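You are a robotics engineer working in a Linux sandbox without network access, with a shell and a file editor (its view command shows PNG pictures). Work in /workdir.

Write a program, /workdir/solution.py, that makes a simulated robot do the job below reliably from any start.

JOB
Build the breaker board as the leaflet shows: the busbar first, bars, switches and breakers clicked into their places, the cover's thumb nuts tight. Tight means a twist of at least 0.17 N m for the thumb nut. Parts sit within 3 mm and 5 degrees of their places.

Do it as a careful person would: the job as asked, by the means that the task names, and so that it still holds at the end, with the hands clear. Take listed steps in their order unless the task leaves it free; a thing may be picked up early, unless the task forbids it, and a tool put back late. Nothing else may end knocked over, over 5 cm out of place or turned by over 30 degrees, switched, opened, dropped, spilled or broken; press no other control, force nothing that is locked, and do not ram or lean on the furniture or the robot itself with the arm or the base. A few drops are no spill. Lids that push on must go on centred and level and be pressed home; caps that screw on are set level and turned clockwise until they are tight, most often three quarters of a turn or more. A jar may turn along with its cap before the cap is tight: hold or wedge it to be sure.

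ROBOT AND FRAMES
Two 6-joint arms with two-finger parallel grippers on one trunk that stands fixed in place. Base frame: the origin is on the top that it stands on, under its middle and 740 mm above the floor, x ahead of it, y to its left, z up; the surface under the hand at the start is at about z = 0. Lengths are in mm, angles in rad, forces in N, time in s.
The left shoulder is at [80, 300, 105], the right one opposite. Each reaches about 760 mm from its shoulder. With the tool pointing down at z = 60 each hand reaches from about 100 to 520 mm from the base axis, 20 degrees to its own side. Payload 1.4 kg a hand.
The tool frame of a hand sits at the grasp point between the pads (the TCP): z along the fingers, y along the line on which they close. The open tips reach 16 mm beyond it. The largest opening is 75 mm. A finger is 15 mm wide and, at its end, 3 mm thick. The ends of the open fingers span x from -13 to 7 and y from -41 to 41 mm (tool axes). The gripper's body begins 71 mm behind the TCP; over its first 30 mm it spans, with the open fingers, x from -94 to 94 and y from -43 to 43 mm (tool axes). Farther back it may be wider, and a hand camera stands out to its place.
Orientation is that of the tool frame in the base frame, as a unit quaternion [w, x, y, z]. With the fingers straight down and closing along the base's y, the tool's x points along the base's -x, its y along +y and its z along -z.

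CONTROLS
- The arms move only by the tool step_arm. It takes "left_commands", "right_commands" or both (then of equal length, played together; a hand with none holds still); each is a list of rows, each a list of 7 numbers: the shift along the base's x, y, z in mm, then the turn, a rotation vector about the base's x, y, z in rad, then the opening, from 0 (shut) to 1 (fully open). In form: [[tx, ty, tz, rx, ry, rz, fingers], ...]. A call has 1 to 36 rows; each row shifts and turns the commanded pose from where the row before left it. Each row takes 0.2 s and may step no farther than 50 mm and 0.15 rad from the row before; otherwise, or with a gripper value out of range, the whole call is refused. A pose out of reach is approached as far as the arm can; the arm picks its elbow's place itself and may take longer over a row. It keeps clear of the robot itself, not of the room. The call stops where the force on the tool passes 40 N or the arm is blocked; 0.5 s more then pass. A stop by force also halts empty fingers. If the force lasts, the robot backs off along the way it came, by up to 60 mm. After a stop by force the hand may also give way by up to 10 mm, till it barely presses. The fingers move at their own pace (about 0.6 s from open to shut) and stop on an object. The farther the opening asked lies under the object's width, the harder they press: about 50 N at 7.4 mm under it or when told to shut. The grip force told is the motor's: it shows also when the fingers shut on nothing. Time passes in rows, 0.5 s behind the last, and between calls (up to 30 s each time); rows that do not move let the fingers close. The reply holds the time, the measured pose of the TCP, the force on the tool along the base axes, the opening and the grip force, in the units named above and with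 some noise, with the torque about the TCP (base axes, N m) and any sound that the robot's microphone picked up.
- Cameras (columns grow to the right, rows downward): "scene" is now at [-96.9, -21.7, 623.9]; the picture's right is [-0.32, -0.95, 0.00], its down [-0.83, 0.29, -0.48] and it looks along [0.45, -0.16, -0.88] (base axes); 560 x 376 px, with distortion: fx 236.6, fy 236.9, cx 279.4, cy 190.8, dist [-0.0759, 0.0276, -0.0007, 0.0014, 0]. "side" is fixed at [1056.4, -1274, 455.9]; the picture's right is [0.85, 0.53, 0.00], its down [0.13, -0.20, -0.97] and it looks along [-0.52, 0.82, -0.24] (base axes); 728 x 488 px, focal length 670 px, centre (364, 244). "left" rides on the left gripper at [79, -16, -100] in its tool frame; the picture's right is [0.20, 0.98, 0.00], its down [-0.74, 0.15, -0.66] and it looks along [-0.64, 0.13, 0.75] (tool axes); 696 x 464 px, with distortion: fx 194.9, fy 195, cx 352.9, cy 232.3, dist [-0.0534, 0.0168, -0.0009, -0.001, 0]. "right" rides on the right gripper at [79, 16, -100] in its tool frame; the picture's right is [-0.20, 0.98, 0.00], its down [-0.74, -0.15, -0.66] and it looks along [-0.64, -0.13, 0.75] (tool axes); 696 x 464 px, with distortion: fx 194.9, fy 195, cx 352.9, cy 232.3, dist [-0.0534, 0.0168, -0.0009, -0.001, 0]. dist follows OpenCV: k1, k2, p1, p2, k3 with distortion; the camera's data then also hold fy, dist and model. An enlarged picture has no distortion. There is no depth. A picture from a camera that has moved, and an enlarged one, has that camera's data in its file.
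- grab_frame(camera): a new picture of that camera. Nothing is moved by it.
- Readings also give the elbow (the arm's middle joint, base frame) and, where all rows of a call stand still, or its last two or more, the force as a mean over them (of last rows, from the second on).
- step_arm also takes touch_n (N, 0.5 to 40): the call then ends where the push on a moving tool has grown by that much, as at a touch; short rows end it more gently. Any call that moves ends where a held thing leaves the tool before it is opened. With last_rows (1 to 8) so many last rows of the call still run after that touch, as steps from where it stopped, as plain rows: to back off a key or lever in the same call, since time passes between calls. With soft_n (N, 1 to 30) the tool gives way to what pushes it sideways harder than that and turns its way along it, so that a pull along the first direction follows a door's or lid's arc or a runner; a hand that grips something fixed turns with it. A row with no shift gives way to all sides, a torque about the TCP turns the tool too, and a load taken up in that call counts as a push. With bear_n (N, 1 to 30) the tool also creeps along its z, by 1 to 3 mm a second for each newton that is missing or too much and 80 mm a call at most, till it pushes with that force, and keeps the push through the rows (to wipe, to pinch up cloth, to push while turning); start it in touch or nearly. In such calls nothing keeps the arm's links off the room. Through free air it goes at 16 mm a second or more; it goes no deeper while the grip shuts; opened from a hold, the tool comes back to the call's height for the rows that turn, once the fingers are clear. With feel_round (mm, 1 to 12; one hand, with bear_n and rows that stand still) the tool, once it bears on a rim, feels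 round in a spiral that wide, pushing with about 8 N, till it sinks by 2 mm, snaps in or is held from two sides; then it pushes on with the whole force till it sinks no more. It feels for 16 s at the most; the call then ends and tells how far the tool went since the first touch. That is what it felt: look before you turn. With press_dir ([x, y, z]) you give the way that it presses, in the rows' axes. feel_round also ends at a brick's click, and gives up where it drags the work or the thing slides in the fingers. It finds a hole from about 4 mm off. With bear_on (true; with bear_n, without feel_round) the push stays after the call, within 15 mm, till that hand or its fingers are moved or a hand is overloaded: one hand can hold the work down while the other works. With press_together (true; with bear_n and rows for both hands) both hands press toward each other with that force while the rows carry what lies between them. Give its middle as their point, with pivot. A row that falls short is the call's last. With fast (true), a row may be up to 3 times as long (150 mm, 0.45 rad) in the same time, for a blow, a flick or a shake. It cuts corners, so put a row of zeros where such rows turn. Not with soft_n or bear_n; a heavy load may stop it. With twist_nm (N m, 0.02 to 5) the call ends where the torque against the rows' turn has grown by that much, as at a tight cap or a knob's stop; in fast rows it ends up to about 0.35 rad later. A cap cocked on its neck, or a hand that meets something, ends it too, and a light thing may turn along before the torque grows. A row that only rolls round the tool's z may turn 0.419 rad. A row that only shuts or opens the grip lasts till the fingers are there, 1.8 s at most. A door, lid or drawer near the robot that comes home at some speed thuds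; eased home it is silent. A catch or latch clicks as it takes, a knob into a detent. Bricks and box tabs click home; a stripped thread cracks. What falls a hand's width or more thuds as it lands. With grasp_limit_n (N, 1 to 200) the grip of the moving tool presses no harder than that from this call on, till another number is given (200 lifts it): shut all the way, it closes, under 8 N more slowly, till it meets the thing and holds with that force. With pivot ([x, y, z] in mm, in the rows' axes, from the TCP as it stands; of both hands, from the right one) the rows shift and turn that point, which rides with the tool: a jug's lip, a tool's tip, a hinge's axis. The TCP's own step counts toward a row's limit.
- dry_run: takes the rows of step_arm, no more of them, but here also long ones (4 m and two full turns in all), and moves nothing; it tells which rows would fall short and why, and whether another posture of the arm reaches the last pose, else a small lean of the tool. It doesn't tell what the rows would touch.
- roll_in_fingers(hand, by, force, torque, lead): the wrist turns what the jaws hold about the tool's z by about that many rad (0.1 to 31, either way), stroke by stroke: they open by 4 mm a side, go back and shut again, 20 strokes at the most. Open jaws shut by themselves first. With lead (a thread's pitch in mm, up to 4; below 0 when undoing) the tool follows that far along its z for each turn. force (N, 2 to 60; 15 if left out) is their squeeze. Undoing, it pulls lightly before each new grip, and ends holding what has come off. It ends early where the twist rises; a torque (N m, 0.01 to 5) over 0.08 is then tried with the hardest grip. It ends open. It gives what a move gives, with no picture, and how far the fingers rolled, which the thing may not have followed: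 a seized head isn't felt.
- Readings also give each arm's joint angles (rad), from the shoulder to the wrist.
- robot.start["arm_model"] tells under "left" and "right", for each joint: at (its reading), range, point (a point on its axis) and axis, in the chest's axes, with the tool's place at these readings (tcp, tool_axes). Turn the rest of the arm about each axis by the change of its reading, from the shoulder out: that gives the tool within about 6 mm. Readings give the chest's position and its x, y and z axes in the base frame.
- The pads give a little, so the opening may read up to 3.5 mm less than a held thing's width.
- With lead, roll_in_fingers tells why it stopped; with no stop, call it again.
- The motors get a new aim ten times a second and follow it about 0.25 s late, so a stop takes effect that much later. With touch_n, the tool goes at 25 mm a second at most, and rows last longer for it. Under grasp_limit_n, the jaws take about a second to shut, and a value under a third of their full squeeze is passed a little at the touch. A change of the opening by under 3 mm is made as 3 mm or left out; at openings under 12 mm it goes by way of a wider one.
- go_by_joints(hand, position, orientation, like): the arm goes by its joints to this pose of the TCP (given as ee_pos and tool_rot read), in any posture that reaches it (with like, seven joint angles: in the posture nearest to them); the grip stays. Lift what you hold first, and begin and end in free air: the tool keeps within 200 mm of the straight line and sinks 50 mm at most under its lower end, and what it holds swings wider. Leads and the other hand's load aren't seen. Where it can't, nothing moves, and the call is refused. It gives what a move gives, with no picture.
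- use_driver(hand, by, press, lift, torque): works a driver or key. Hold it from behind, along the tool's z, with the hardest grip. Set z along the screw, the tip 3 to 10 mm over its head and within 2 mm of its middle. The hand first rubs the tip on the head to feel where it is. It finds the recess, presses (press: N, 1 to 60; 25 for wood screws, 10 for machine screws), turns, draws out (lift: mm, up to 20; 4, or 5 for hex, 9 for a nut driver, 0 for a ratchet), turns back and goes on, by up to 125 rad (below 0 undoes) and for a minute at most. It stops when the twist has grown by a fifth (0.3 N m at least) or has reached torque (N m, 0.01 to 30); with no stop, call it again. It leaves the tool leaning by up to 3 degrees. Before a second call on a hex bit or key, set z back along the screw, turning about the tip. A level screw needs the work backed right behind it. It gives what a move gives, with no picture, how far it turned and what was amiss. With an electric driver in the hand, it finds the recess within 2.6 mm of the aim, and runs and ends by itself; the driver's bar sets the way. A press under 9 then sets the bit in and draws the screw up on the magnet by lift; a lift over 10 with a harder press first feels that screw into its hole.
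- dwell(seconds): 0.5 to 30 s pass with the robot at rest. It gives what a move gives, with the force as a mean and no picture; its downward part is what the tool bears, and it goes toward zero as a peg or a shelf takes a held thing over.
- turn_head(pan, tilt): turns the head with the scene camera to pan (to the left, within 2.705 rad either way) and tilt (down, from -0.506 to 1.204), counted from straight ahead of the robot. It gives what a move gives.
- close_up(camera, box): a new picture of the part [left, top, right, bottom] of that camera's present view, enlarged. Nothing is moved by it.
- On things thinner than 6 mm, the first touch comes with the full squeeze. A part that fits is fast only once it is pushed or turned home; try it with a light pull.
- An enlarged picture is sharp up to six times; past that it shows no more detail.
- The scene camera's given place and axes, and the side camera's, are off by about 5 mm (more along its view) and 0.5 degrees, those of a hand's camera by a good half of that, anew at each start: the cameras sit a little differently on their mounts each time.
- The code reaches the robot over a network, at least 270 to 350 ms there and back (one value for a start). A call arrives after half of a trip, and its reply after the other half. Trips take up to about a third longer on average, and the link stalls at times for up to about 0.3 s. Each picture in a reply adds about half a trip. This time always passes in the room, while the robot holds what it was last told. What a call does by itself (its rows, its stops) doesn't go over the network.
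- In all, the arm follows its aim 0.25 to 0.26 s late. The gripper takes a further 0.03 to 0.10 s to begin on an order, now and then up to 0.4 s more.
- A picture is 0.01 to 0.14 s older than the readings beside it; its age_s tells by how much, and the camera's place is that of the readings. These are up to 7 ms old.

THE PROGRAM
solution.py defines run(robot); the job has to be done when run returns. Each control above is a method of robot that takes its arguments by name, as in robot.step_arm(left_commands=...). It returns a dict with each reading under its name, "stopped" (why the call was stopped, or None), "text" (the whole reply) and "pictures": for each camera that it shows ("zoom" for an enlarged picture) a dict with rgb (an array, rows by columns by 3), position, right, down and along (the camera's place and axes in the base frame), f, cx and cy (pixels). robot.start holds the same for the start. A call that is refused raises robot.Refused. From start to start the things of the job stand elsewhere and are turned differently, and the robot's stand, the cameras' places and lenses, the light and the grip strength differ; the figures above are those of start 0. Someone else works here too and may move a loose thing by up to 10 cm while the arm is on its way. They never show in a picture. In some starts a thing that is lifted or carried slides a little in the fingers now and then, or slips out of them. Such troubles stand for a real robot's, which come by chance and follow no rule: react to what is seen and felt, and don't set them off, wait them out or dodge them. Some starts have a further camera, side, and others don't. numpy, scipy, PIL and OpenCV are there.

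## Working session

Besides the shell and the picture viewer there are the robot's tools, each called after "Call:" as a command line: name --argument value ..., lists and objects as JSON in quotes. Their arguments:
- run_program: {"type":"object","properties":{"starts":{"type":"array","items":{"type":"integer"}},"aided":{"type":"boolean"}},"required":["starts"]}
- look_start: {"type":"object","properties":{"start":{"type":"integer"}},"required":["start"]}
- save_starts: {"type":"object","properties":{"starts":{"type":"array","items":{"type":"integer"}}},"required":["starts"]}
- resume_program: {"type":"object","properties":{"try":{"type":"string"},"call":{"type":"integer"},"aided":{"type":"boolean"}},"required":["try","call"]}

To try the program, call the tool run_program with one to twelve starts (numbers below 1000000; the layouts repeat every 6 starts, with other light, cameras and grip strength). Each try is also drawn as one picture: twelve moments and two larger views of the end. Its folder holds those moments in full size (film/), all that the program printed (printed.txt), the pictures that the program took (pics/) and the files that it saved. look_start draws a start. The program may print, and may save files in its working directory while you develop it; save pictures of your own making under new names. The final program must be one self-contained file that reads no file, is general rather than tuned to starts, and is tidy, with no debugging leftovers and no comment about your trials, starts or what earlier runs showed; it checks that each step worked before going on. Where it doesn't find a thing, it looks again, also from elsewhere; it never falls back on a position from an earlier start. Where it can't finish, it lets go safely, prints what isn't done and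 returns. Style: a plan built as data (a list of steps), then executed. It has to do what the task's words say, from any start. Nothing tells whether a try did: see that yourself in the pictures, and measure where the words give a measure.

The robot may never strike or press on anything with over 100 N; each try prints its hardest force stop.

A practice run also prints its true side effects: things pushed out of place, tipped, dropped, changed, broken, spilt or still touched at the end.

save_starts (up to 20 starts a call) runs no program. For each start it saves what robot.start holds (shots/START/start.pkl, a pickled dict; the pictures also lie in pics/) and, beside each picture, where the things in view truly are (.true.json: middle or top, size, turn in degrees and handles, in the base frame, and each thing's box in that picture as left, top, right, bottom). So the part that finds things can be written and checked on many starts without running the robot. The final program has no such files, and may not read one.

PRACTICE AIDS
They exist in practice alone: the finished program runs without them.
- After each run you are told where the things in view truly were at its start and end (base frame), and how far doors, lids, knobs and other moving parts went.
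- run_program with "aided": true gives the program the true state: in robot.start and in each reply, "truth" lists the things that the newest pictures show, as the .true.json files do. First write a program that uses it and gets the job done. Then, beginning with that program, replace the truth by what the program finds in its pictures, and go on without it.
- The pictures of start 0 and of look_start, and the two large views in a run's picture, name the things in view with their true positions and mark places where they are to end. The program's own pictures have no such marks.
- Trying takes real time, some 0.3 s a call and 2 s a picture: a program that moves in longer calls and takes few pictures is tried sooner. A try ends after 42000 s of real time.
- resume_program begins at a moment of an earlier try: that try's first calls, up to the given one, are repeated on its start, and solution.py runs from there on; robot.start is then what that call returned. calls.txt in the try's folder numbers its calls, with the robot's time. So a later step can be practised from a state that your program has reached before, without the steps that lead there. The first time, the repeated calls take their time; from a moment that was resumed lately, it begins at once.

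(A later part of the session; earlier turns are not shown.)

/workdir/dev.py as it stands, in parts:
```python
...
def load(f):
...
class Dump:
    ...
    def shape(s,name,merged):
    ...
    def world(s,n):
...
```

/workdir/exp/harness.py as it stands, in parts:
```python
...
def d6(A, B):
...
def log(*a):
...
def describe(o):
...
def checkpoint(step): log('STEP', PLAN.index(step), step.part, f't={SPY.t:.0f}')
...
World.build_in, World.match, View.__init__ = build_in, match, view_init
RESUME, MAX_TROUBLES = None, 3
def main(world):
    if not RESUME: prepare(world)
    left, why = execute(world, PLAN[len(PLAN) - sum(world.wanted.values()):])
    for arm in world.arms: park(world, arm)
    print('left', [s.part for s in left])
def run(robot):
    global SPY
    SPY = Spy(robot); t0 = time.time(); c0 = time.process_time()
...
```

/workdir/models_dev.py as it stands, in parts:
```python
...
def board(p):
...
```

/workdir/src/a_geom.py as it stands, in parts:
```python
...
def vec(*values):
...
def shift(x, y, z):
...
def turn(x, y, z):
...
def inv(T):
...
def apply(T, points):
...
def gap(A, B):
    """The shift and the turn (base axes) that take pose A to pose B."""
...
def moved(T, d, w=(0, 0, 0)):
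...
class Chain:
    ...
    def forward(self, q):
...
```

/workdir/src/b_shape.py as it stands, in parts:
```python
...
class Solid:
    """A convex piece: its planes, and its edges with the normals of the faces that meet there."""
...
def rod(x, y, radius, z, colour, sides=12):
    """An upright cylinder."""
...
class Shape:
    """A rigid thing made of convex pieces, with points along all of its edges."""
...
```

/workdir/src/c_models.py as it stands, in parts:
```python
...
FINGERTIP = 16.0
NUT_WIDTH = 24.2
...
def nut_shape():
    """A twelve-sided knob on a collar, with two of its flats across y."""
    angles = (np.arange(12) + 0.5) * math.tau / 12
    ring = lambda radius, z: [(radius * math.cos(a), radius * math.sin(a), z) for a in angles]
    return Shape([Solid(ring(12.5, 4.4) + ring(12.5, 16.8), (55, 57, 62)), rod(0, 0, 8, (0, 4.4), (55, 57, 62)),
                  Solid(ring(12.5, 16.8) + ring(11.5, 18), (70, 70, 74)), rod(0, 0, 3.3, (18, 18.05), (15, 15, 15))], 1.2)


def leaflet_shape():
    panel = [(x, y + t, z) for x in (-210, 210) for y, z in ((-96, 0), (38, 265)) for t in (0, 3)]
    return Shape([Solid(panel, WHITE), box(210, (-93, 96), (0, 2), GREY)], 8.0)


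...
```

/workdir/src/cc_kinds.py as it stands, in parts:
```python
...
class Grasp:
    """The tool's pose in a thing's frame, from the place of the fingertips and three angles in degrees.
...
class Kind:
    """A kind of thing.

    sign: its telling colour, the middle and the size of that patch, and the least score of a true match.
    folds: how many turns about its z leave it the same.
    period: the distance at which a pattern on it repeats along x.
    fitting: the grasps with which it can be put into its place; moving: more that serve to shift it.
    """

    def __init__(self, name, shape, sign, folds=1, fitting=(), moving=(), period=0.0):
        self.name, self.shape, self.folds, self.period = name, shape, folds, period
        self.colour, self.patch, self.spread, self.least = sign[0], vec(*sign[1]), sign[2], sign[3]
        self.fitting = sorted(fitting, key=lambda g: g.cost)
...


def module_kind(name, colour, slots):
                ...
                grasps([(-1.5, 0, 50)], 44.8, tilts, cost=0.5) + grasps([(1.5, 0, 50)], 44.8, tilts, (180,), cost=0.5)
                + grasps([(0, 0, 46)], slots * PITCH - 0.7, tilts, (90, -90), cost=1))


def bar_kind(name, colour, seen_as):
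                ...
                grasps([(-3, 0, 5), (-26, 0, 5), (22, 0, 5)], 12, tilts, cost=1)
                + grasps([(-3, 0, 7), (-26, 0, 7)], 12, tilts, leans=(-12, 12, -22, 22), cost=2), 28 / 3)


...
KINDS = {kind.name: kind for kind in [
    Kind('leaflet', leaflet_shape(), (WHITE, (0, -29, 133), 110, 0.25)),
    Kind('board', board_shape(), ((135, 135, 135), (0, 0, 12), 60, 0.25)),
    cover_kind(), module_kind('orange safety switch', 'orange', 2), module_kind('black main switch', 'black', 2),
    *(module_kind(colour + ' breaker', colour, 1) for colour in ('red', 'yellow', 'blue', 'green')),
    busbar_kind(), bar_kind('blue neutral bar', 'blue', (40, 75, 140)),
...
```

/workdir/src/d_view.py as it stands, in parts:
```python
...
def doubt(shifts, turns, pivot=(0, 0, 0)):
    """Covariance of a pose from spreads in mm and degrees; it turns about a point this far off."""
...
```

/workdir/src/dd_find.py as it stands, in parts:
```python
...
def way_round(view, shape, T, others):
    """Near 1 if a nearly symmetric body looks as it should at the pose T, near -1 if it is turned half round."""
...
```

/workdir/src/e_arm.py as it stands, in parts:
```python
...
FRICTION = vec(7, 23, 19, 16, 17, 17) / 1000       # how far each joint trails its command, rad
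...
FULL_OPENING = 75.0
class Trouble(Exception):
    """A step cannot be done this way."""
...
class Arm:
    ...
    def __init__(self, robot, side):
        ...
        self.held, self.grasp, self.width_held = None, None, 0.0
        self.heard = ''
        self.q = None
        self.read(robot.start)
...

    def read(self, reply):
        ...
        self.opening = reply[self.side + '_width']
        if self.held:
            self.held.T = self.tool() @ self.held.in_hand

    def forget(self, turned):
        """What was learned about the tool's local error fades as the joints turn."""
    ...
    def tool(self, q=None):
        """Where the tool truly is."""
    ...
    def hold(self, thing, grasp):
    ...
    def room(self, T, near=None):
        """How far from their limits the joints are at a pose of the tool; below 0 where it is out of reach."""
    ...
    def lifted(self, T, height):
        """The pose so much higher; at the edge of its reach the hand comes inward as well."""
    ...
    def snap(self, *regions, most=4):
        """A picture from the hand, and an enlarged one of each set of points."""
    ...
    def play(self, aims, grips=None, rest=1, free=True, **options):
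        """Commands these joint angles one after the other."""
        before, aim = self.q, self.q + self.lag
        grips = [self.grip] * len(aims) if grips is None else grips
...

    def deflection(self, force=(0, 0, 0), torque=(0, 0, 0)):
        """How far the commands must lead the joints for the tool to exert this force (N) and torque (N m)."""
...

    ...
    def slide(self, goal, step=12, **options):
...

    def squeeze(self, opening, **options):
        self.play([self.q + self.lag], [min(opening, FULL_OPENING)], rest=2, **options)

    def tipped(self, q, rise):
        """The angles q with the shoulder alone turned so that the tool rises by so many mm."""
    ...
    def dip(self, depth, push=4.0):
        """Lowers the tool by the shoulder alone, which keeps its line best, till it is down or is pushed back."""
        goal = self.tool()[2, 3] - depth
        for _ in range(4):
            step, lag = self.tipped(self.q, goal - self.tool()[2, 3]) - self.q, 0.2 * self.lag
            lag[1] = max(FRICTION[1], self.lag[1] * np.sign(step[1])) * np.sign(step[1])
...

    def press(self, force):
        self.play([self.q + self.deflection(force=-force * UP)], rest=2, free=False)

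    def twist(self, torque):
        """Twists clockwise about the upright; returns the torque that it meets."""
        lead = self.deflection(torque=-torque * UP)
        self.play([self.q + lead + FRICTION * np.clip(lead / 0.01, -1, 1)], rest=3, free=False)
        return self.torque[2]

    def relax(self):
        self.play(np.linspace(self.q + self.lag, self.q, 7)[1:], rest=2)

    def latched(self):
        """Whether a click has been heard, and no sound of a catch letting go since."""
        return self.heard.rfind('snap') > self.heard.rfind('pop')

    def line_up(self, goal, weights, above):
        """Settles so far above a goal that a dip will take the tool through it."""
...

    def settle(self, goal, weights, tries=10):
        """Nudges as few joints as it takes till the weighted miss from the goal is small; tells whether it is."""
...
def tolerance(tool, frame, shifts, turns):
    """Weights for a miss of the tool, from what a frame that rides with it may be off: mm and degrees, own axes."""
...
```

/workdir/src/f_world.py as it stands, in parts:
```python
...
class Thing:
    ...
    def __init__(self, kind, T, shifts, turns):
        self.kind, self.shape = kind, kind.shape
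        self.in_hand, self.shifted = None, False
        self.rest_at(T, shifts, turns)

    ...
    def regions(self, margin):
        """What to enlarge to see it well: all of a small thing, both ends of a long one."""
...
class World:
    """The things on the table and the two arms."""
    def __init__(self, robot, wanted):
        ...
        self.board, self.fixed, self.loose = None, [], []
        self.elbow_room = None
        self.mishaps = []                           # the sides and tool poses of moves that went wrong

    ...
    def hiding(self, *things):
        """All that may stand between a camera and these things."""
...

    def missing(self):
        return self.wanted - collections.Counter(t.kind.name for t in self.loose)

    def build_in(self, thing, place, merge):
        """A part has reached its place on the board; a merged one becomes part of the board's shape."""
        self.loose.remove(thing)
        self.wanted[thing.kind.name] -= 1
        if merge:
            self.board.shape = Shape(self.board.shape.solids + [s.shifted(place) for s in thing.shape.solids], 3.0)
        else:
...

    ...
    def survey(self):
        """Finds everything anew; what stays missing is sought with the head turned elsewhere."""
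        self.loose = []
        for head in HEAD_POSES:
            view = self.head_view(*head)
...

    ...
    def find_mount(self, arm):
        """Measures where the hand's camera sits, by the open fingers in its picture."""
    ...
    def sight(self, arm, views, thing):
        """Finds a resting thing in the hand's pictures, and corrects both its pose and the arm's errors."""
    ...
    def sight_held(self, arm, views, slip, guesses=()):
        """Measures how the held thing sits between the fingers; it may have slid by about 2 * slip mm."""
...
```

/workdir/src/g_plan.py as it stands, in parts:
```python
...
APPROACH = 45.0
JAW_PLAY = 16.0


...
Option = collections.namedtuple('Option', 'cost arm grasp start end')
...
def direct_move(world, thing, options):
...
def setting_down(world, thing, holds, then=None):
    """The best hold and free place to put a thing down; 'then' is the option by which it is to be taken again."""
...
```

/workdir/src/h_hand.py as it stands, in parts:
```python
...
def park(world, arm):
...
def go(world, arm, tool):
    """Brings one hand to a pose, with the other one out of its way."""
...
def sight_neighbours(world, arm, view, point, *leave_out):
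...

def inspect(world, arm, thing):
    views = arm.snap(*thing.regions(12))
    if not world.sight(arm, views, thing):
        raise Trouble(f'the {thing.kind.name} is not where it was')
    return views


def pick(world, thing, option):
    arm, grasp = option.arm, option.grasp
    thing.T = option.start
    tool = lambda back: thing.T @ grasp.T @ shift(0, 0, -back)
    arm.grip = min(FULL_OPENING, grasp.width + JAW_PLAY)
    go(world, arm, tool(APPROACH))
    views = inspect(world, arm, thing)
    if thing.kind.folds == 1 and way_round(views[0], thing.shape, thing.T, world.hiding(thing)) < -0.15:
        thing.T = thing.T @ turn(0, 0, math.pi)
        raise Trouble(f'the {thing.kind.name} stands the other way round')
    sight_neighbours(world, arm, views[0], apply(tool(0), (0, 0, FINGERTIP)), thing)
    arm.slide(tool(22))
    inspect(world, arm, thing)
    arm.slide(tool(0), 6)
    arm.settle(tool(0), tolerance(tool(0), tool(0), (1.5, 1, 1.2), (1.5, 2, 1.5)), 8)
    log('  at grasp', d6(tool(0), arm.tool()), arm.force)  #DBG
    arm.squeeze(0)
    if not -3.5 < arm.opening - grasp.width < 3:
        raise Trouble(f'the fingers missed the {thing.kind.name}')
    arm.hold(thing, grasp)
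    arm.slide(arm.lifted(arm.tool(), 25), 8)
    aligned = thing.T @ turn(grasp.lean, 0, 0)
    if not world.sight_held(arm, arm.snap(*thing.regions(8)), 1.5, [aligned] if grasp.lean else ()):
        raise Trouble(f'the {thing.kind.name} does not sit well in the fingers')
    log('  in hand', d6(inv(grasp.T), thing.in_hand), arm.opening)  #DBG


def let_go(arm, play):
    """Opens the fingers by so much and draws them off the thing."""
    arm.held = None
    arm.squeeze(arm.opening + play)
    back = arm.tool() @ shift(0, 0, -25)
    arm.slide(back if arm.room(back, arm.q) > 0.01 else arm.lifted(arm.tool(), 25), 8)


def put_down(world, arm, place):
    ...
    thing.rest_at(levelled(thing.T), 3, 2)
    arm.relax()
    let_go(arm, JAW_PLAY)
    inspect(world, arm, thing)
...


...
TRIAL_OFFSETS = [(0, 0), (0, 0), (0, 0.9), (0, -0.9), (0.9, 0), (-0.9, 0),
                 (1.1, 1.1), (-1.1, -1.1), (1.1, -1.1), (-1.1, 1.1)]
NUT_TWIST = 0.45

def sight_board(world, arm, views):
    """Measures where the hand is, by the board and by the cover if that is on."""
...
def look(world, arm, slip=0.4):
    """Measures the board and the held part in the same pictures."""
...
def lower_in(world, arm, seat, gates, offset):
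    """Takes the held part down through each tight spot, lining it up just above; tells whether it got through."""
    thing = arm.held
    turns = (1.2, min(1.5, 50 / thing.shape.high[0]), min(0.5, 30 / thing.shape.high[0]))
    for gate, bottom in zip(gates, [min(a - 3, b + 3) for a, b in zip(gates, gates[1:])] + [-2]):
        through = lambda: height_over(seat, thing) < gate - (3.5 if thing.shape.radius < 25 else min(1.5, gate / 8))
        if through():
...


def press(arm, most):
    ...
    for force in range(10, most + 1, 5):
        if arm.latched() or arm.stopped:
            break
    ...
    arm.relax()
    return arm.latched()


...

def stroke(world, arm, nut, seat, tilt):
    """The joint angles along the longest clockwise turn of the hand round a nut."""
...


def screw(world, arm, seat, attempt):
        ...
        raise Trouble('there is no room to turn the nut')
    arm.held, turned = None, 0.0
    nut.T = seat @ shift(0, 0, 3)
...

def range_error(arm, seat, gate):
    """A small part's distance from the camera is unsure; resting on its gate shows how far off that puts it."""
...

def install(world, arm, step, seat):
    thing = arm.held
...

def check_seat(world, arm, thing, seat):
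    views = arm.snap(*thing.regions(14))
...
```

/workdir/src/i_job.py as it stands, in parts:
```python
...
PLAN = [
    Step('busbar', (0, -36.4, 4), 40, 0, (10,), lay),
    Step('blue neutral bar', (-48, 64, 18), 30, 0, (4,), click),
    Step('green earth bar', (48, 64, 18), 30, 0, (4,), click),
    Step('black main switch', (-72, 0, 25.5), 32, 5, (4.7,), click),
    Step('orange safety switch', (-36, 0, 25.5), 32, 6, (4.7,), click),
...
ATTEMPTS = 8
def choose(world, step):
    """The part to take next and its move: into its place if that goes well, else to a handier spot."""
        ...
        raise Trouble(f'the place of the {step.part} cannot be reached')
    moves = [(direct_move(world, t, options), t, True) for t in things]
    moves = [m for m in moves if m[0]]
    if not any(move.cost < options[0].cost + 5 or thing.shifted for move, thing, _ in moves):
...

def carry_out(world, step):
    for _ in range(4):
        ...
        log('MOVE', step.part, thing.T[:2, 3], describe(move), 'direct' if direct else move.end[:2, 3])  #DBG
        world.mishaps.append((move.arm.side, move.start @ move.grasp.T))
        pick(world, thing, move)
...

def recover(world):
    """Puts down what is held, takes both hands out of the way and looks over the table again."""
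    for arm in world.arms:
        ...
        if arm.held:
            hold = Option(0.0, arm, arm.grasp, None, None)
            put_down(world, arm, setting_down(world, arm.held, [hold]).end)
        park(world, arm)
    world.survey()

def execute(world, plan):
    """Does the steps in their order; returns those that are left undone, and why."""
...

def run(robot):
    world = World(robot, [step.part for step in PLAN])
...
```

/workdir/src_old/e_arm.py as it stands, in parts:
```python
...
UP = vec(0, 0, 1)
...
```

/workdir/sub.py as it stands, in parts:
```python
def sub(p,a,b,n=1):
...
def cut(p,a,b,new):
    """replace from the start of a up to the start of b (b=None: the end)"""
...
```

View /workdir/start0/pics/000_scene.png

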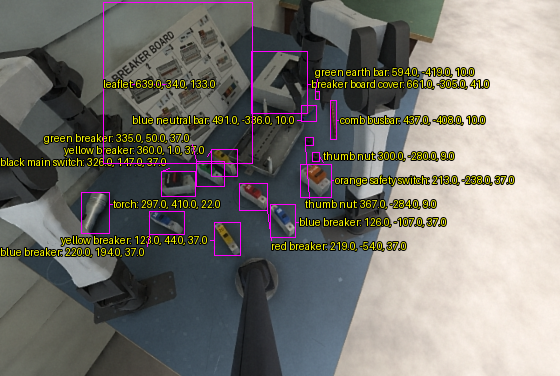

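```bash
cd /workdir && sed -n 70,129p src/a_geom.py; cat sub.py; ls runs; grep -v "match\|truth" runs/027_start24/log.txt | cut -c1-170 | sed -n 1,200p | grep -n "grip\|turned\|tight\|TROUBLE\|!" | head -50
```

```text
def moved(T, d, w=(0, 0, 0)):
    return pose(rot(w) @ T[:3, :3], T[:3, 3] + np.asarray(d, float))


class Chain:
    """The six joints of one arm, from the model that the robot gives at the start."""

    USED = [0, 1, 3, 4, 5, 6]

    def __init__(self, model, chest):
        take = lambda key: np.array(model[key], float)[self.USED]
        self.at, self.limits = take('at'), take('range')
        self.points = take('point') + chest
        self.axes = np.array([unit(a) for a in take('axis')])
        u, _, vt = np.linalg.svd(np.array(model['tool_axes'], float).T)
        self.tool = pose(u @ vt, np.array(model['tcp']) + chest)

    def links(self, q):
        """The tool's pose, and each joint's point and axis, at the angles q."""
        R, p = np.eye(3), np.zeros(3)
        points, axes = np.empty((6, 3)), np.empty((6, 3))
        for i in range(6):
            points[i], axes[i] = R @ self.points[i] + p, R @ self.axes[i]
            R = R @ rot(self.axes[i] * (q[i] - self.at[i]))
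            p = points[i] - R @ self.points[i]
        return pose(R, p) @ self.tool, points, axes

    def forward(self, q):
        return self.links(q)[0]

    def jacobian(self, q):
        T, points, axes = self.links(q)
        return T, np.vstack([np.cross(axes, T[:3, 3] - points).T, axes.T])

    def inverse(self, goal, q=None):
        """Joint angles for a pose, whatever the limits; None where it is too far."""
        if q is None:
            d = goal[:3, 3] - self.points[0]
            q = self.at.copy()
            q[0] = math.atan2(d[1], d[0]) * self.axes[0][2]
            q[5] += rotvec_of(self.forward(q)[:3, :3].T @ goal[:3, :3])[2] * -self.axes[5][2]
        q = np.array(q, float)
        scale = vec(1, 1, 1, 200, 200, 200)
        for _ in range(40):
            T, J = self.jacobian(q)
            miss = np.concatenate(gap(T, goal)) * scale
            if np.abs(miss).max() < 0.02:
                q[5] = (q[5] + math.pi) % math.tau - math.pi
                return q
            J = J * scale[:, None]
            step = np.linalg.solve(J.T @ J + 25 * np.eye(6), J.T @ miss)
            q += step * min(1.0, 0.4 / np.abs(step).max())
        return None

    def room(self, q):
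        """How far the angles q are from the nearest joint limit."""
        if q is None:
            return -1.0
        return float(min((q - self.limits[:, 0]).min(), (self.limits[:, 1] - q).min()))
def sub(p,a,b,n=1):
    p='/workdir/src/'+p if '/' not in p else p
    s=open(p).read(); assert a in s,(p,a); open(p,'w').write(s.replace(a,b) if n==0 else s.replace(a,b,n))
def cut(p,a,b,new):
    """replace from the start of a up to the start of b (b=None: the end)"""
    p='/workdir/src/'+p if '/' not in p else p
    s=open(p).read(); i=s.index(a); j=len(s) if b is None else s.index(b,i+1); open(p,'w').write(s[:i]+new+s[j:])
002_start1
003_start0
003_start1
003_start2
003_start3
003_start4
003_start5
004_start6
005_start6
006_start6
007_start6
008_start6
009_start6
010_start6
011_start6
012_start6
013_start6
014_start6
015_start12
015_start13
015_start14
015_start15
015_start16
015_start17
016_start12
017_start18
018_start18
019_start18
020_start18
021_start18
022_start18
023_start24
024_start24
025_start24
026_start24
027_start24
027_start25
30:[60]   grip 23.8 [ 1.3 -0.9 21.9]
31:[61]   turned 3.2 [ 0.7 -0.1 -0.1] [ 24. -15.   3.] [ 0.3 -0.9 20.7]
32:[64]   grip 23.8 [ 1.6 -2.1 22.5]
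33:[65]   turned 6.4 [2.  0.6 0. ] [ 16. -19.   5.] [-0.8  0.9 21.6]
34:[68]   grip 23.8 [ 1.4 -1.5 22.8]
35:[69]   turned 9.6 [2.  1.8 0.1] [ 14. -22.   3.] [-0.6  0.6 22.1]
36:[72]   grip 23.8 [ 1.3 -1.6 23.5]
37:[73]   turned 12.8 [-0.5 -1.3  0.3] [ 33. -30.   5.] [-0.9  0.5 22.5]
38:[76]   grip 23.8 [ 1.3 -1.8 23.1]
39:[77]   turned 16.0 [ 1.4  0.2 -0.7] [21. -8.  4.] [-0.8  0.8 22. ]
40:[80]   grip 23.8 [ 1.6 -1.9 23.2]
41:[81]   turned 19.2 [ 0.6 -0.8 -0.7] [ 29. -23.   4.] [-1.   0.9 22.3]
42:[84]   grip 23.8 [ 2.2 -2.6 23.6]
43:[85]   turned 22.4 [ 1.3  0.3 -0.2] [21. -7.  8.] [-1.5  1.7 22.8]
44:[88]   grip 23.8 [ 2.  -2.2 23.7]
45:[89]    ! step_arm stopped in row 31 (right hand): the torque grew by the amount asked; the commanded pose is now the measured one ['stopped in row 31 (right hand): the t
46:[89]   turned 25.4 [ 0.2  1.3 -0.4] [-7.  7. -8.] [-2.8  1.9 22.6]
47:[94]   grip 23.8 [ 0.4  0.1 21.4]
48:[95]    ! step_arm stopped in row 4 (right hand): the torque grew by the amount asked; the commanded pose is now the measured one ['stopped in row 4 (right hand): the tor
49:[95]   turned 25.7 [0.  2.  1.1] [  9. -16. -16.] [ 1.  -0.4 21.8]
50:[100]   grip 23.8 [ 0.8 -1.3 22.1]
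51:[101]    ! step_arm stopped in row 4 (right hand): the torque grew by the amount asked; the commanded pose is now the measured one ['stopped in row 4 (right hand): the to
52:[101]   turned 26.0 [-0.8  1.5  2.1] [  9. -22. -29.] [ 1.2 -1.5 21.8]
53:[106]   grip 23.8 [-0.5 -0.4 25. ]
54:[107]    ! step_arm stopped in row 4 (right hand): the torque grew by the amount asked; the commanded pose is now the measured one ['stopped in row 4 (right hand): the to
55:[107]   turned 26.3 [0.  2.9 1.7] [-21.  10. -32.] [ 1.6 -1.9 25. ]
56:[112]   grip 23.8 [-0.5  0.7 22.1]
57:[113]    ! step_arm stopped in row 4 (right hand): the torque grew by the amount asked; the commanded pose is now the measured one ['stopped in row 4 (right hand): the to
58:[113]   turned 26.6 [1.4 0.4 1.3] [ 16. -19. -15.] [ 0.5 -0.9 22. ]
59:[118]   grip 23.8 [-0.5 -1.7 21.7]
60:[119]    ! step_arm stopped in row 3 (right hand): the torque grew by the amount asked; the commanded pose is now the measured one ['stopped in row 3 (right hand): the to
61:[119]   turned 26.9 [0.8 3.9 1.3] [-16.   4. -29.] [ 0.2 -0.5 22. ]
62:[124]   grip 23.8 [ 0.3 -2.  21.9]
63:[125]    ! step_arm stopped in row 4 (right hand): the torque grew by the amount asked; the commanded pose is now the measured one ['stopped in row 4 (right hand): the to
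64:[125]   turned 27.2 [0.7 0.2 1.7] [  8. -20. -21.] [ 1.  -1.2 21.7]
65:[130]   grip 23.8 [-0.6 -1.5 21.4]
66:[131]    ! step_arm stopped in row 3 (right hand): the torque grew by the amount asked; the commanded pose is now the measured one ['stopped in row 3 (right hand): the to
67:[131]   turned 27.5 [0.9 1.7 2.2] [ 14. -20. -23.] [ 1.  -1.3 21.8]
68:[136]   grip 23.8 [-0.  -1.8 21.9]
69:[137]    ! step_arm stopped in row 4 (right hand): the torque grew by the amount asked; the commanded pose is now the measured one ['stopped in row 4 (right hand): the to
70:[137]   turned 27.8 [1.  1.9 1.6] [ 10.  -9. -14.] [ 0.9 -1.1 21.9]
71:[142]   grip 23.8 [ 0.3 -2.5 23. ]
72:[143]    ! step_arm stopped in row 3 (right hand): the torque grew by the amount asked; the commanded pose is now the measured one ['stopped in row 3 (right hand): the to
73:[143]   turned 28.1 [0.5 2.3 1.5] [  3. -24. -29.] [ 0.9 -1.4 23. ]
74:[148]   grip 23.8 [-0.6  0.2 22.2]
75:[149]    ! step_arm stopped in row 4 (right hand): the torque grew by the amount asked; the commanded pose is now the measured one ['stopped in row 4 (right hand): the to
76:[149]   turned 28.4 [-1.2  0.8  1.4] [ 17. -33. -30.] [-0.   0.2 21.8]
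77:[154]   grip 23.8 [ 0.5 -3.1 22.6]
78:[155]    ! step_arm stopped in row 3 (right hand): the torque grew by the amount asked; the commanded pose is now the measured one ['stopped in row 3 (right hand): the to
79:[155]   turned 28.7 [0.4 3.4 2.1] [-22.   0. -29.] [ 0.7 -0.9 22.8]
```

```bash
cd /workdir && python3 - <<'E'
import glob,pickle,collections
c=collections.Counter()
for f in glob.glob('runs/*/dump.pkl'):
    for n,name,k,r in pickle.load(open(f,'rb'))['calls']:
        if r.get('heard'): c[repr(r['heard'])]+=1
print(c)
E
grep -h "STEP\|pop\|snap\|TROUBLE" runs/021_start18/log.txt runs/020_start18/log.txt | cut -c1-110 | head -50
```

```text
Counter({"'snap'": 14, "'pop'": 4, "'snap, snap'": 1})
[539] STEP 9 blue breaker t=0
[603]    ! step_arm None ['heard: snap']
[608] STEP 10 green breaker t=986
[679]    ! step_arm None ['heard: snap']
[680]    ! step_arm None ['heard: pop']
[681]    ! step_arm None ['heard: snap']
[684] STEP 11 cover t=1112
[707] TROUBLE a part has slipped out of the fingers
[115] STEP 2 green earth bar t=0
[178]    ! step_arm None ['heard: snap']
[183] STEP 3 black main switch t=281
[209]    ! step_arm None ['heard: snap']
[214] STEP 4 orange safety switch t=333
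[256]    ! step_arm None ['heard: snap']
[261] STEP 5 red breaker t=408
[293]    ! step_arm None ['heard: snap']
[298] STEP 6 yellow breaker t=460
[370]    ! step_arm None ['heard: snap']
[375] STEP 7 yellow breaker t=592
[445]    ! step_arm None ['heard: snap']
[450] STEP 8 blue breaker t=721
[534]    ! step_arm None ['heard: snap']
[539] STEP 9 blue breaker t=870
[565] TROUBLE the arm was stopped on its way
[580] STEP 9 blue breaker t=944
[582] TROUBLE the arm was stopped on its way
[597] STEP 9 blue breaker t=983
[599] TROUBLE the arm was stopped on its way
```

```bash
cd /workdir && cp -r src src_bak2 && python3 - <<'E'
from sub import *
# --- arm
sub('e_arm.py',"        self.heard = ''\n","        self.clicks, self.latched = 0, False        # catches heard to take less those heard to let go; the last of them\n")
cut('e_arm.py',"        before, aim = self.q, self.q + self.lag","    def deflection",'''        expected, aim = self.q, self.q + self.lag
        grips = [self.grip] * len(aims) if grips is None else grips
        rows, T = [], self.chain.forward(aim)
        for aim, self.grip in zip(aims, grips):
            goal = self.chain.forward(aim)
            d, w = gap(T, goal)
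            count = int(max(np.linalg.norm(d) / 48, np.linalg.norm(w) / 0.145)) + 1
            rows += [[*map(float, d / count), *map(float, w / count), self.grip / FULL_OPENING]] * count
            T, expected = goal, np.clip(expected, aim - FRICTION, aim + FRICTION)
        rows += [[0.0] * 6 + [self.grip / FULL_OPENING]] * rest
        trust = np.clip(0.5 + 4 * np.ptp([self.q + self.lag, *aims], axis=0), 0, 0.9)
        for first in range(0, len(rows), 36):
            self.read(self.robot.step_arm(**{self.side + '_commands': rows[first:first + 36]}, **options))
            if self.stopped:
                self.lag = np.zeros(6)
            if self.held and self.opening < self.width_held - 3:
                self.held = None
                raise Trouble('a part has slipped out of the fingers')
            if self.stopped:
                return
        self.lag = aim - self.q
        if free:
            self.lag = np.clip(self.lag + trust * (self.q - expected), -1.2 * FRICTION, 1.2 * FRICTION)

''')
sub('e_arm.py',"""        if self.held:
            self.held.T = self.tool() @ self.held.in_hand

    def forget""","""        for sound in re.findall('snap|pop', str(reply.get('heard'))):
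            self.latched = sound == 'snap'
            self.clicks += 1 if self.latched else -1
        if self.held:
            self.held.T = self.tool() @ self.held.in_hand

    def forget""")
cut('e_arm.py',"        for _ in range(4):\n            step, lag","    def press",'''        for _ in range(5):
            drop = min(self.tool()[2, 3] - goal, 13)
            step, lag = self.tipped(self.q, -drop) - self.q, 0.2 * self.lag
            lag[1] = max(FRICTION[1], self.lag[1] * np.sign(step[1])) * np.sign(step[1])
            rows = int(drop) // 2 + 1
            self.play([self.q + lag + step * (k + 1) / rows for k in range(rows)], rest=2, free=False)
            if self.tool()[2, 3] < goal + 1 or self.force[2] > push or self.stopped:
                break

''')
cut('e_arm.py',"    def twist","    def relax",'''    def twist(self, torque):
        """Twists clockwise about the upright, a little at a time; tells whether it meets with this torque."""
        for _ in range(6):
            lead = self.deflection(torque=min(self.torque[2] - 1.3 * torque, 0) * UP)
            self.play([self.q + self.lag + lead], rest=3, free=False)
            log('    twist', np.round(100 * self.torque), self.force)  #DBG
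            if self.torque[2] > torque:
                return True
        return False

''')
cut('e_arm.py',"    def latched","    def line_up","")
E
head -12 src/a_geom.py
```

```text
import collections
import functools
import itertools
import math
import numpy as np
import cv2
from scipy.spatial import ConvexHull
from scipy.spatial.transform import Rotation


# ---------------------------------------------------------------- geometry
```

```bash
cd /workdir && python3 - <<'E'
from sub import *
sub('a_geom.py',"import math\nimport numpy as np\nimport cv2\n","import math\nimport re\n\nimport cv2\nimport numpy as np\n")
sub('e_arm.py',"self.play(np.linspace(self.q + self.lag, self.q, 7)[1:], rest=2)","self.play(np.linspace(self.q + self.lag, self.q, 7)[1:], rest=2, free=False)")
sub('e_arm.py',"""    def squeeze(self, opening, **options):
        self.play([self.q + self.lag], [min(opening, FULL_OPENING)], rest=2, **options)""","""    def squeeze(self, opening):
        self.play([self.q + self.lag], [min(opening, FULL_OPENING)], rest=2, free=False)""")
# nut model 1 % smaller
cut('c_models.py',"    return Shape([Solid(ring(12.5, 4.4)","def leaflet_shape",'''    return Shape([Solid(ring(12.38, 4.4) + ring(12.38, 16.7), (55, 57, 62)), rod(0, 0, 7.9, (0, 4.4), (55, 57, 62)),
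                  Solid(ring(12.38, 16.7) + ring(11.4, 17.85), (70, 70, 74)),
                  rod(0, 0, 3.3, (17.85, 17.9), (15, 15, 15))], 1.2)


''')
# kinds: a way to push a clicked part home
sub('cc_kinds.py',"""    fitting: the grasps with which it can be put into its place; moving: more that serve to shift it.
""","""    fitting: the grasps with which it can be put into its place; moving: more that serve to shift it.
    pushing: where the fingertips go to press it home when it stands in its place.
""")
sub('cc_kinds.py',"moving=(), period=0.0):\n        self.name, self.shape, self.folds, self.period = name, shape, folds, period","moving=(), period=0.0, pushing=None):\n        self.name, self.shape, self.folds, self.period, self.pushing = name, shape, folds, period, pushing")
sub('cc_kinds.py',"(90, -90), cost=1))","(90, -90), cost=1),\n                pushing=Grasp((0, 0, 46), 58, 0, 4, 0, 0))")
sub('cc_kinds.py',"cost=2), 28 / 3)","cost=2), 28 / 3,\n                Grasp((0, 0, 19), 0, 0, 10, 0, 0))")
# world
sub('f_world.py',"self.in_hand, self.shifted = None, False","self.in_hand, self.shifted, self.on_board = None, False, False")
sub('f_world.py',"        self.loose = []\n        for head","        self.loose = [thing for thing in self.loose if thing.on_board]\n        for head")
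sub('f_world.py',"        self.elbow_room = None\n","        self.clicked = []                           # the parts that catches hold\n        self.elbow_room = None\n")
# hand
cut('h_hand.py',"def inspect","def let_go",'''def inspect(world, arm, thing):
    views = arm.snap(*thing.regions(12))
    if thing.on_board:
        sight_board(world, arm, views)
    if not world.sight(arm, views, thing):
        thing.on_board = False
        raise Trouble(f'the {thing.kind.name} is not where it was')
    return views


def take(world, thing, option):
    arm, grasp = option.arm, option.grasp
    thing.T = option.start
    tool = lambda back: thing.T @ grasp.T @ shift(0, 0, -back)
    arm.grip = min(FULL_OPENING, grasp.width + (TIGHT_PLAY if thing.on_board else JAW_PLAY))
    go(world, arm, tool(APPROACH) if arm.room(tool(APPROACH)) > 0.01 else arm.lifted(tool(0), 25))
    views = inspect(world, arm, thing)
    if thing.kind.folds == 1 and way_round(views[0], thing.shape, thing.T, world.hiding(thing)) < -0.15:
        thing.T = thing.T @ turn(0, 0, math.pi)
        raise Trouble(f'the {thing.kind.name} stands the other way round')
    sight_neighbours(world, arm, views[0], apply(tool(0), (0, 0, FINGERTIP)), thing)
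    arm.slide(tool(22))
    inspect(world, arm, thing)
    arm.slide(tool(0), 6)
    arm.settle(tool(0), tolerance(tool(0), tool(0), (1.5, 1, 1.2), (1.5, 2, 1.5)), 8)
    log('  at grasp', d6(tool(0), arm.tool()), arm.force)  #DBG
    arm.squeeze(0)
    if not -3.5 < arm.opening - grasp.width < 3:
        raise Trouble(f'the fingers missed the {thing.kind.name}')
    arm.hold(thing, grasp)
    thing.on_board = False


def lift(world, arm):
    thing = arm.held
    arm.slide(arm.lifted(arm.tool(), 25), 8)
    guesses = [thing.T @ turn(arm.grasp.lean, 0, 0)] if arm.grasp.lean else ()
    if not world.sight_held(arm, arm.snap(*thing.regions(8)), 1.5, guesses):
        raise Trouble(f'the {thing.kind.name} does not sit well in the fingers')
    log('  in hand', d6(inv(arm.grasp.T), thing.in_hand), arm.opening)  #DBG


''')
sub('g_plan.py',"JAW_PLAY = 16.0\n","JAW_PLAY, TIGHT_PLAY = 16.0, 7.0\n")
sub('h_hand.py',"NUT_TWIST = 0.45","NUT_TWIST = 0.32")
sub('h_hand.py',"""    turns = (1.2, min(1.5, 50 / thing.shape.high[0]), min(0.5, 30 / thing.shape.high[0]))
""","""    turns = (1.2, min(1.5, 50 / thing.shape.high[0]), min(0.5, 30 / thing.shape.high[0]))
    turns = (2, 2, 20) if thing.kind.folds > 2 else turns
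""")
sub('h_hand.py',"if arm.latched() or arm.stopped","if arm.latched or arm.stopped")
sub('h_hand.py',"    return arm.latched()","    return arm.latched")
cut('h_hand.py',"    arm.held, turned = None, 0.0","def range_error",'''    leave_on_board(arm, seat @ shift(0, 0, 2))
    place, turned = lambda: int(np.argmin([np.abs(q - arm.q).max() for q in route])), 0.0
    while turned < 7 * math.tau:
        arm.squeeze(NUT_WIDTH + 18)
        arm.play(arm.lead(route[place()::-1]))
        arm.settle(arm.tool(route[0]), np.diag([0.5, 0.5, 0.5, 20, 20, 10]), 3)
        if np.linalg.norm(gap(arm.tool(), arm.tool(route[0]))[0]) > 8:
            raise Trouble('the hand is caught at the nut')
        arm.squeeze(NUT_WIDTH - 3)
        log('  grip', arm.opening, arm.tool()[:3, 3] - seat[:3, 3])  #DBG
        if arm.opening < NUT_WIDTH - 2:
            raise Trouble('the nut is not on its stud')
        arm.play(arm.lead(route[1:]), free=False, twist_nm=0.25)
        turned += 0.1 * max(place(), 3)
        log('  turned', round(turned, 1), arm.force, np.round(100 * arm.torque), arm.tool()[:3, 3] - seat[:3, 3])  #DBG
        if (arm.stopped or arm.torque[2] > 0.2) and arm.twist(NUT_TWIST):
            arm.relax()
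            return True
    raise Trouble('the nut does not get tight')


''')
sub('h_hand.py',"def stroke(",'''def leave_on_board(arm, T):
    thing, arm.held = arm.held, None
    thing.T, thing.cov, thing.on_board = T, doubt(1.2, (0.5, 0.5, 0.5 if thing.kind.folds < 3 else 12)), True


def stroke(''')
cut('h_hand.py',"def install(","def check_seat",'''def bring(world, arm, step, seat):
    over = lambda aside, height: seat @ shift(aside, 0, height) @ inv(arm.held.in_hand)
    go(world, arm, over(2 * step.aside, step.rise))
    look(world, arm, 1.5)
    arm.slide(over(step.aside, step.gates[0] + 7), 6)


def install(world, arm, step, seat):
    thing = arm.held
    arm.latched, aim = False, vec(step.aside / 15, 0)
    for attempt, offset in enumerate(TRIAL_OFFSETS):
        look(world, arm)
        if not lower_in(world, arm, seat, step.gates, aim + offset):
            if thing.shape.radius < 25:
                aim = range_error(arm, seat, step.gates[0])
        elif step.fasten(world, arm, seat, attempt):
            if arm.held:
                leave_on_board(arm, seat)
            let_go(arm, TIGHT_PLAY)
            return
        arm.slide(moved(arm.tool(), 5 * UP))
    raise Trouble(f'the {thing.kind.name} does not go in')


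def press_home(world, arm):
    """If a catch has been heard to let go, presses on the clicked parts, the last first, till it has taken again."""
    for name, place in reversed(world.clicked):
        if sum(a.clicks for a in world.arms) >= len(world.clicked):
            return
        pushing = KINDS[name].pushing
        tool = world.board.T @ shift(*place) @ pushing.T
        arm.grip, arm.latched = pushing.width, False
        go(world, arm, moved(tool, 35 * UP))
        sight_board(world, arm, arm.snap())
        arm.line_up(tool, tolerance(tool, tool, (1, 1.5, 9), 2), 6)
        arm.dip(9)
        log('  press home', name, d6(tool, arm.tool()))  #DBG
        press(arm, 45)
        arm.slide(moved(tool, 35 * UP))
    arm.clicks += len(world.clicked) - sum(a.clicks for a in world.arms)


''')
# job
sub('i_job.py',"""    moves = [(direct_move(world, t, options), t, True) for t in things]
""","""    for thing in things:
        if thing.on_board:
            start = min((thing.T @ twin for twin in thing.kind.twins), key=lambda T: np.abs(T - options[0].end).sum())
            return options[0]._replace(start=start), thing, True
    moves = [(direct_move(world, t, options), t, True) for t in things]
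""")
cut('i_job.py',"        world.mishaps.append(","def recover",'''        arm, in_place = move.arm, thing.on_board
        world.mishaps.append((arm.side, move.start @ move.grasp.T))
        take(world, thing, move)
        if not in_place:
            lift(world, arm)
        world.mishaps[-1] = (arm.side, move.end @ move.grasp.T)
        if direct:
            if not in_place:
                bring(world, arm, step, move.end)
            install(world, arm, step, move.end)
            check_seat(world, arm, thing, move.end)
            world.build_in(thing, step.place, thing.kind.name.endswith(('switch', 'breaker')))
        else:
            thing.shifted = True
            put_down(world, arm, move.end)
        world.mishaps.pop()
        if direct:
            if step.fasten is click:
                world.clicked.append((step.part, step.place))
                press_home(world, arm)
            return
    raise Trouble(f'the {step.part} cannot be brought within reach')


''')
sub('i_job.py',"""            hold = Option(0.0, arm, arm.grasp, None, None)
            put_down(world, arm, setting_down(world, arm.held, [hold]).end)
""","""            move = setting_down(world, arm.held, [Option(0.0, arm, arm.grasp, None, None)])
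            if move is None:
                raise Trouble(f'there is no room to put the {arm.held.kind.name} down')
            put_down(world, arm, move.end)
""")
sub('h_hand.py',"""    arm.relax()
    let_go(arm, JAW_PLAY)""","""    arm.relax()
    let_go(arm, JAW_PLAY)""")
E
./mk && python3 -c "
import ast,sys
" && grep -n "heard" src/*.py
```

```text
src/e_arm.py:56:        self.clicks, self.latched = 0, False        # catches heard to take less those heard to let go; the last of them
src/e_arm.py:74:        for sound in re.findall('snap|pop', str(reply.get('heard'))):
src/h_hand.py:250:    """If a catch has been heard to let go, presses on the clicked parts, the last first, till it has taken again."""
```

```bash
cd /workdir && python3 - <<'E'
from sub import *
sub('f_world.py',"        self.clicked = []                           # the parts that catches hold\n","        self.built = []                             # the names and places of the parts that are built in\n")
sub('f_world.py',"        self.wanted[thing.kind.name] -= 1\n","        self.wanted[thing.kind.name] -= 1\n        self.built.append((thing.kind.name, place))\n")
cut('h_hand.py',"def press_home","def check_seat",'''def press_home(world):
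    """If a catch has been heard to let go, presses on the clicked parts, the last first, till it has taken again."""
    clicked = [(KINDS[name].pushing, place) for name, place in world.built if KINDS[name].pushing]
    undone = lambda: len(clicked) - sum(arm.clicks for arm in world.arms)
    for pushing, place in reversed(clicked):
        if undone() <= 0:
            break
        tool = world.board.T @ shift(*place) @ pushing.T
        arm = world.handiest(tool)
        arm.grip, arm.latched = pushing.width, False
        go(world, arm, moved(tool, 35 * UP))
        sight_board(world, arm, arm.snap())
        arm.line_up(tool, tolerance(tool, tool, (1, 1.5, 9), 2), 6)
        arm.dip(9)
        log('  press home', place, d6(tool, arm.tool()))  #DBG
        press(arm, 45)
        arm.slide(moved(tool, 35 * UP))
    world.arms[0].clicks += undone()


''')
sub('f_world.py',"    def missing(self):","""    def handiest(self, tool):
        return max(self.arms, key=lambda arm: arm.room(tool))

    def missing(self):""")
cut('i_job.py',"def carry_out","def recover",'''def move_part(world, step):
    """Takes the step's part into its place, or to a spot from where that can be done."""
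    move, thing, direct = choose(world, step)
    log('MOVE', step.part, thing.T[:2, 3], describe(move), 'direct' if direct else move.end[:2, 3])  #DBG
    arm, in_place = move.arm, thing.on_board
    world.mishaps.append((arm.side, move.start @ move.grasp.T))
    take(world, thing, move)
    if not in_place:
        lift(world, arm)
    world.mishaps[-1] = (arm.side, move.end @ move.grasp.T)
    if direct:
        if not in_place:
            bring(world, arm, step, move.end)
        install(world, arm, step, move.end)
        check_seat(world, arm, thing, move.end)
        world.build_in(thing, step.place, thing.kind.name.endswith(('switch', 'breaker')))
    else:
        thing.shifted = True
        put_down(world, arm, move.end)
    world.mishaps.pop()


def carry_out(world, step):
    checkpoint(step)  #DBG
    for _ in range(4):
        if (step.part, step.place) not in world.built:
            move_part(world, step)
    if (step.part, step.place) not in world.built:
        raise Trouble(f'the {step.part} cannot be brought within reach')
    if step.fasten is click:
        press_home(world)


''')
cut('i_job.py',"def execute",None,'''def persist(world, action, *details):
    """Tries an action till it works, starting afresh each time; returns why it doesn't, or None."""
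    for attempt in range(ATTEMPTS):
        try:
            if attempt:
                recover(world)
            return action(world, *details)
        except (Trouble, world.robot.Refused) as trouble:
            log('TROUBLE', trouble)  #DBG
            reason = trouble
    return reason


def prepare(world):
    """Measures the hands' cameras, finds everything, and has a hand learn from the board how its readings err."""
    if world.elbow_room is None:
        for arm in world.arms:
            world.find_mount(arm)
            park(world, arm)
        world.survey()
    if not world.board:
        raise Trouble('the board is not in sight')
    tool = world.board.T @ Grasp((0, 0, 110), 0, 0, 6, 0, 0).T
    arm = world.handiest(tool)
    go(world, arm, tool)
    sight_board(world, arm, arm.snap())


def withdraw(world):
    """Leaves both hands empty and clear of everything."""
    for arm in world.arms:
        if np.abs(arm.q - arm.home).max() > 0.1:
            if not arm.held:
                arm.squeeze(max(arm.grip, arm.opening + TIGHT_PLAY))
            arm.slide(arm.lifted(arm.tool(), 25))
        if arm.held:
            move = setting_down(world, arm.held, [Option(0.0, arm, arm.grasp, None, None)])
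            if move is None:
                raise Trouble(f'there is no room to put the {arm.held.kind.name} down')
            put_down(world, arm, move.end)
        park(world, arm)


def execute(world, plan):
    """Does the steps in their order; returns why it stopped short, or None."""
    reason = persist(world, prepare)
    for step in plan:
        reason = reason or persist(world, carry_out, step)
    return reason


def run(robot):
    world = World(robot, [step.part for step in PLAN])
    reason = execute(world, PLAN)
    persist(world, withdraw)
    if reason:
        print(f'Not done, since {reason}:', ', '.join(step.part for step in PLAN[len(world.built):]))
''')
cut('i_job.py',"def recover","def persist","")
sub('i_job.py',"                recover(world)\n","                withdraw(world)\n                world.survey()\n")
s=open('/workdir/src/i_job.py').read()
i=s.index('def withdraw'); j=s.index('def execute'); w=s[i:j]; s=s[:i]+s[j:]; s=s.replace('def persist',w+'def persist'); open('/workdir/src/i_job.py','w').write(s)
cut('/workdir/exp/harness.py',"def main(world)","def run(robot)",'''def main(world):
    why = None if RESUME else persist(world, prepare)
    for step in PLAN[max(0, len(world.built) - 1):]:
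        why = why or persist(world, carry_out, step)
    persist(world, withdraw)
    print('why', why)
''')
sub('/workdir/exp/harness.py',"RESUME, MAX_TROUBLES = None, 3","RESUME, MAX_TROUBLES = None, 6")
E
./mk; python3 test_plan.py 2>&1 | tail -3; sed -n 1,20p test_plan.py
```

```text
exec(open('dev.py').read())
import time,sys
STEPS=[('busbar',(0,-36.4,4),40),('blue neutral bar',(-48,64,18),30),('green earth bar',(48,64,18),30),('black main switch',(-72,0,25.5),35),('orange safety switch',(-36,0,25.5),35),('red breaker',(-9,0,25.5),35),('yellow breaker',(9,0,25.5),35),('yellow breaker',(27,0,25.5),35),('blue breaker',(45,0,25.5),35),('blue breaker',(63,0,25.5),35),('green breaker',(81,0,25.5),35),('cover',(0,0,12.2),100),('thumb nut',(-102,-62,76.2),30),('thumb nut',(102,62,76.2),30)]
def desc(o):
    if o is None: return 'NONE'
    G=o.grasp.T; tip=apply(G,(0,0,16)).round(); return f'{o.arm.side[0]} cost {o.cost:.1f} tip {tip} tilt {np.degrees(np.arccos(-G[2,2])):.0f} lean {np.degrees(o.grasp.lean):.0f} w {o.grasp.width:.0f}'
for s in map(int,sys.argv[1:]):
    w=World(Fake(s),[n for n,_,_ in STEPS]); F=pickle.load(open(f'found{s}.pkl','rb'))
    for n,T in F: (w.fixed if n in('leaflet','board') else w.loose).append(Thing(KINDS[n],levelled(T),4,1))
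    w.board=w.fixed[1]; v=pano(s); v.even_out(TABLE_SAMPLES); w.map_table(v); cv2.imwrite(f'pics/map{s}.png',cv2.resize(w.elbow_room.clip(0,255).astype(np.uint8),None,fx=4,fy=4,interpolation=0)[::-1])
    print('start',s)
    for n,p,rise in STEPS:
        t0=time.time(); t=[t for t in w.loose if t.kind.name==n][0]; opts=fittings(w,t,w.board.T@shift(*p),rise)
        if not opts: print(n,'no fitting'); w.build_in(t,p,'bar' not in n and n not in('cover','thumb nut')); continue
        d=direct_move(w,t,opts); line=f' {n[:8]} {t.T[:2,3].round()} fit {opts[0].cost:.1f}: '+desc(d)
        if d is None or d.cost>opts[0].cost+5:
            m=shifting_move(w,t,opts[0]); line+=' | shift '+desc(m)+(f' to {m.end[:2,3]} {np.degrees(yaw_of(m.end)):.0f}' if m else '')
        if 'shift' in line or d.cost>2: print(line,f'{time.time()-t0:.0f}s',flush=True)
        w.build_in(t,p,'bar' not in n and n not in('cover','thumb nut'))
```

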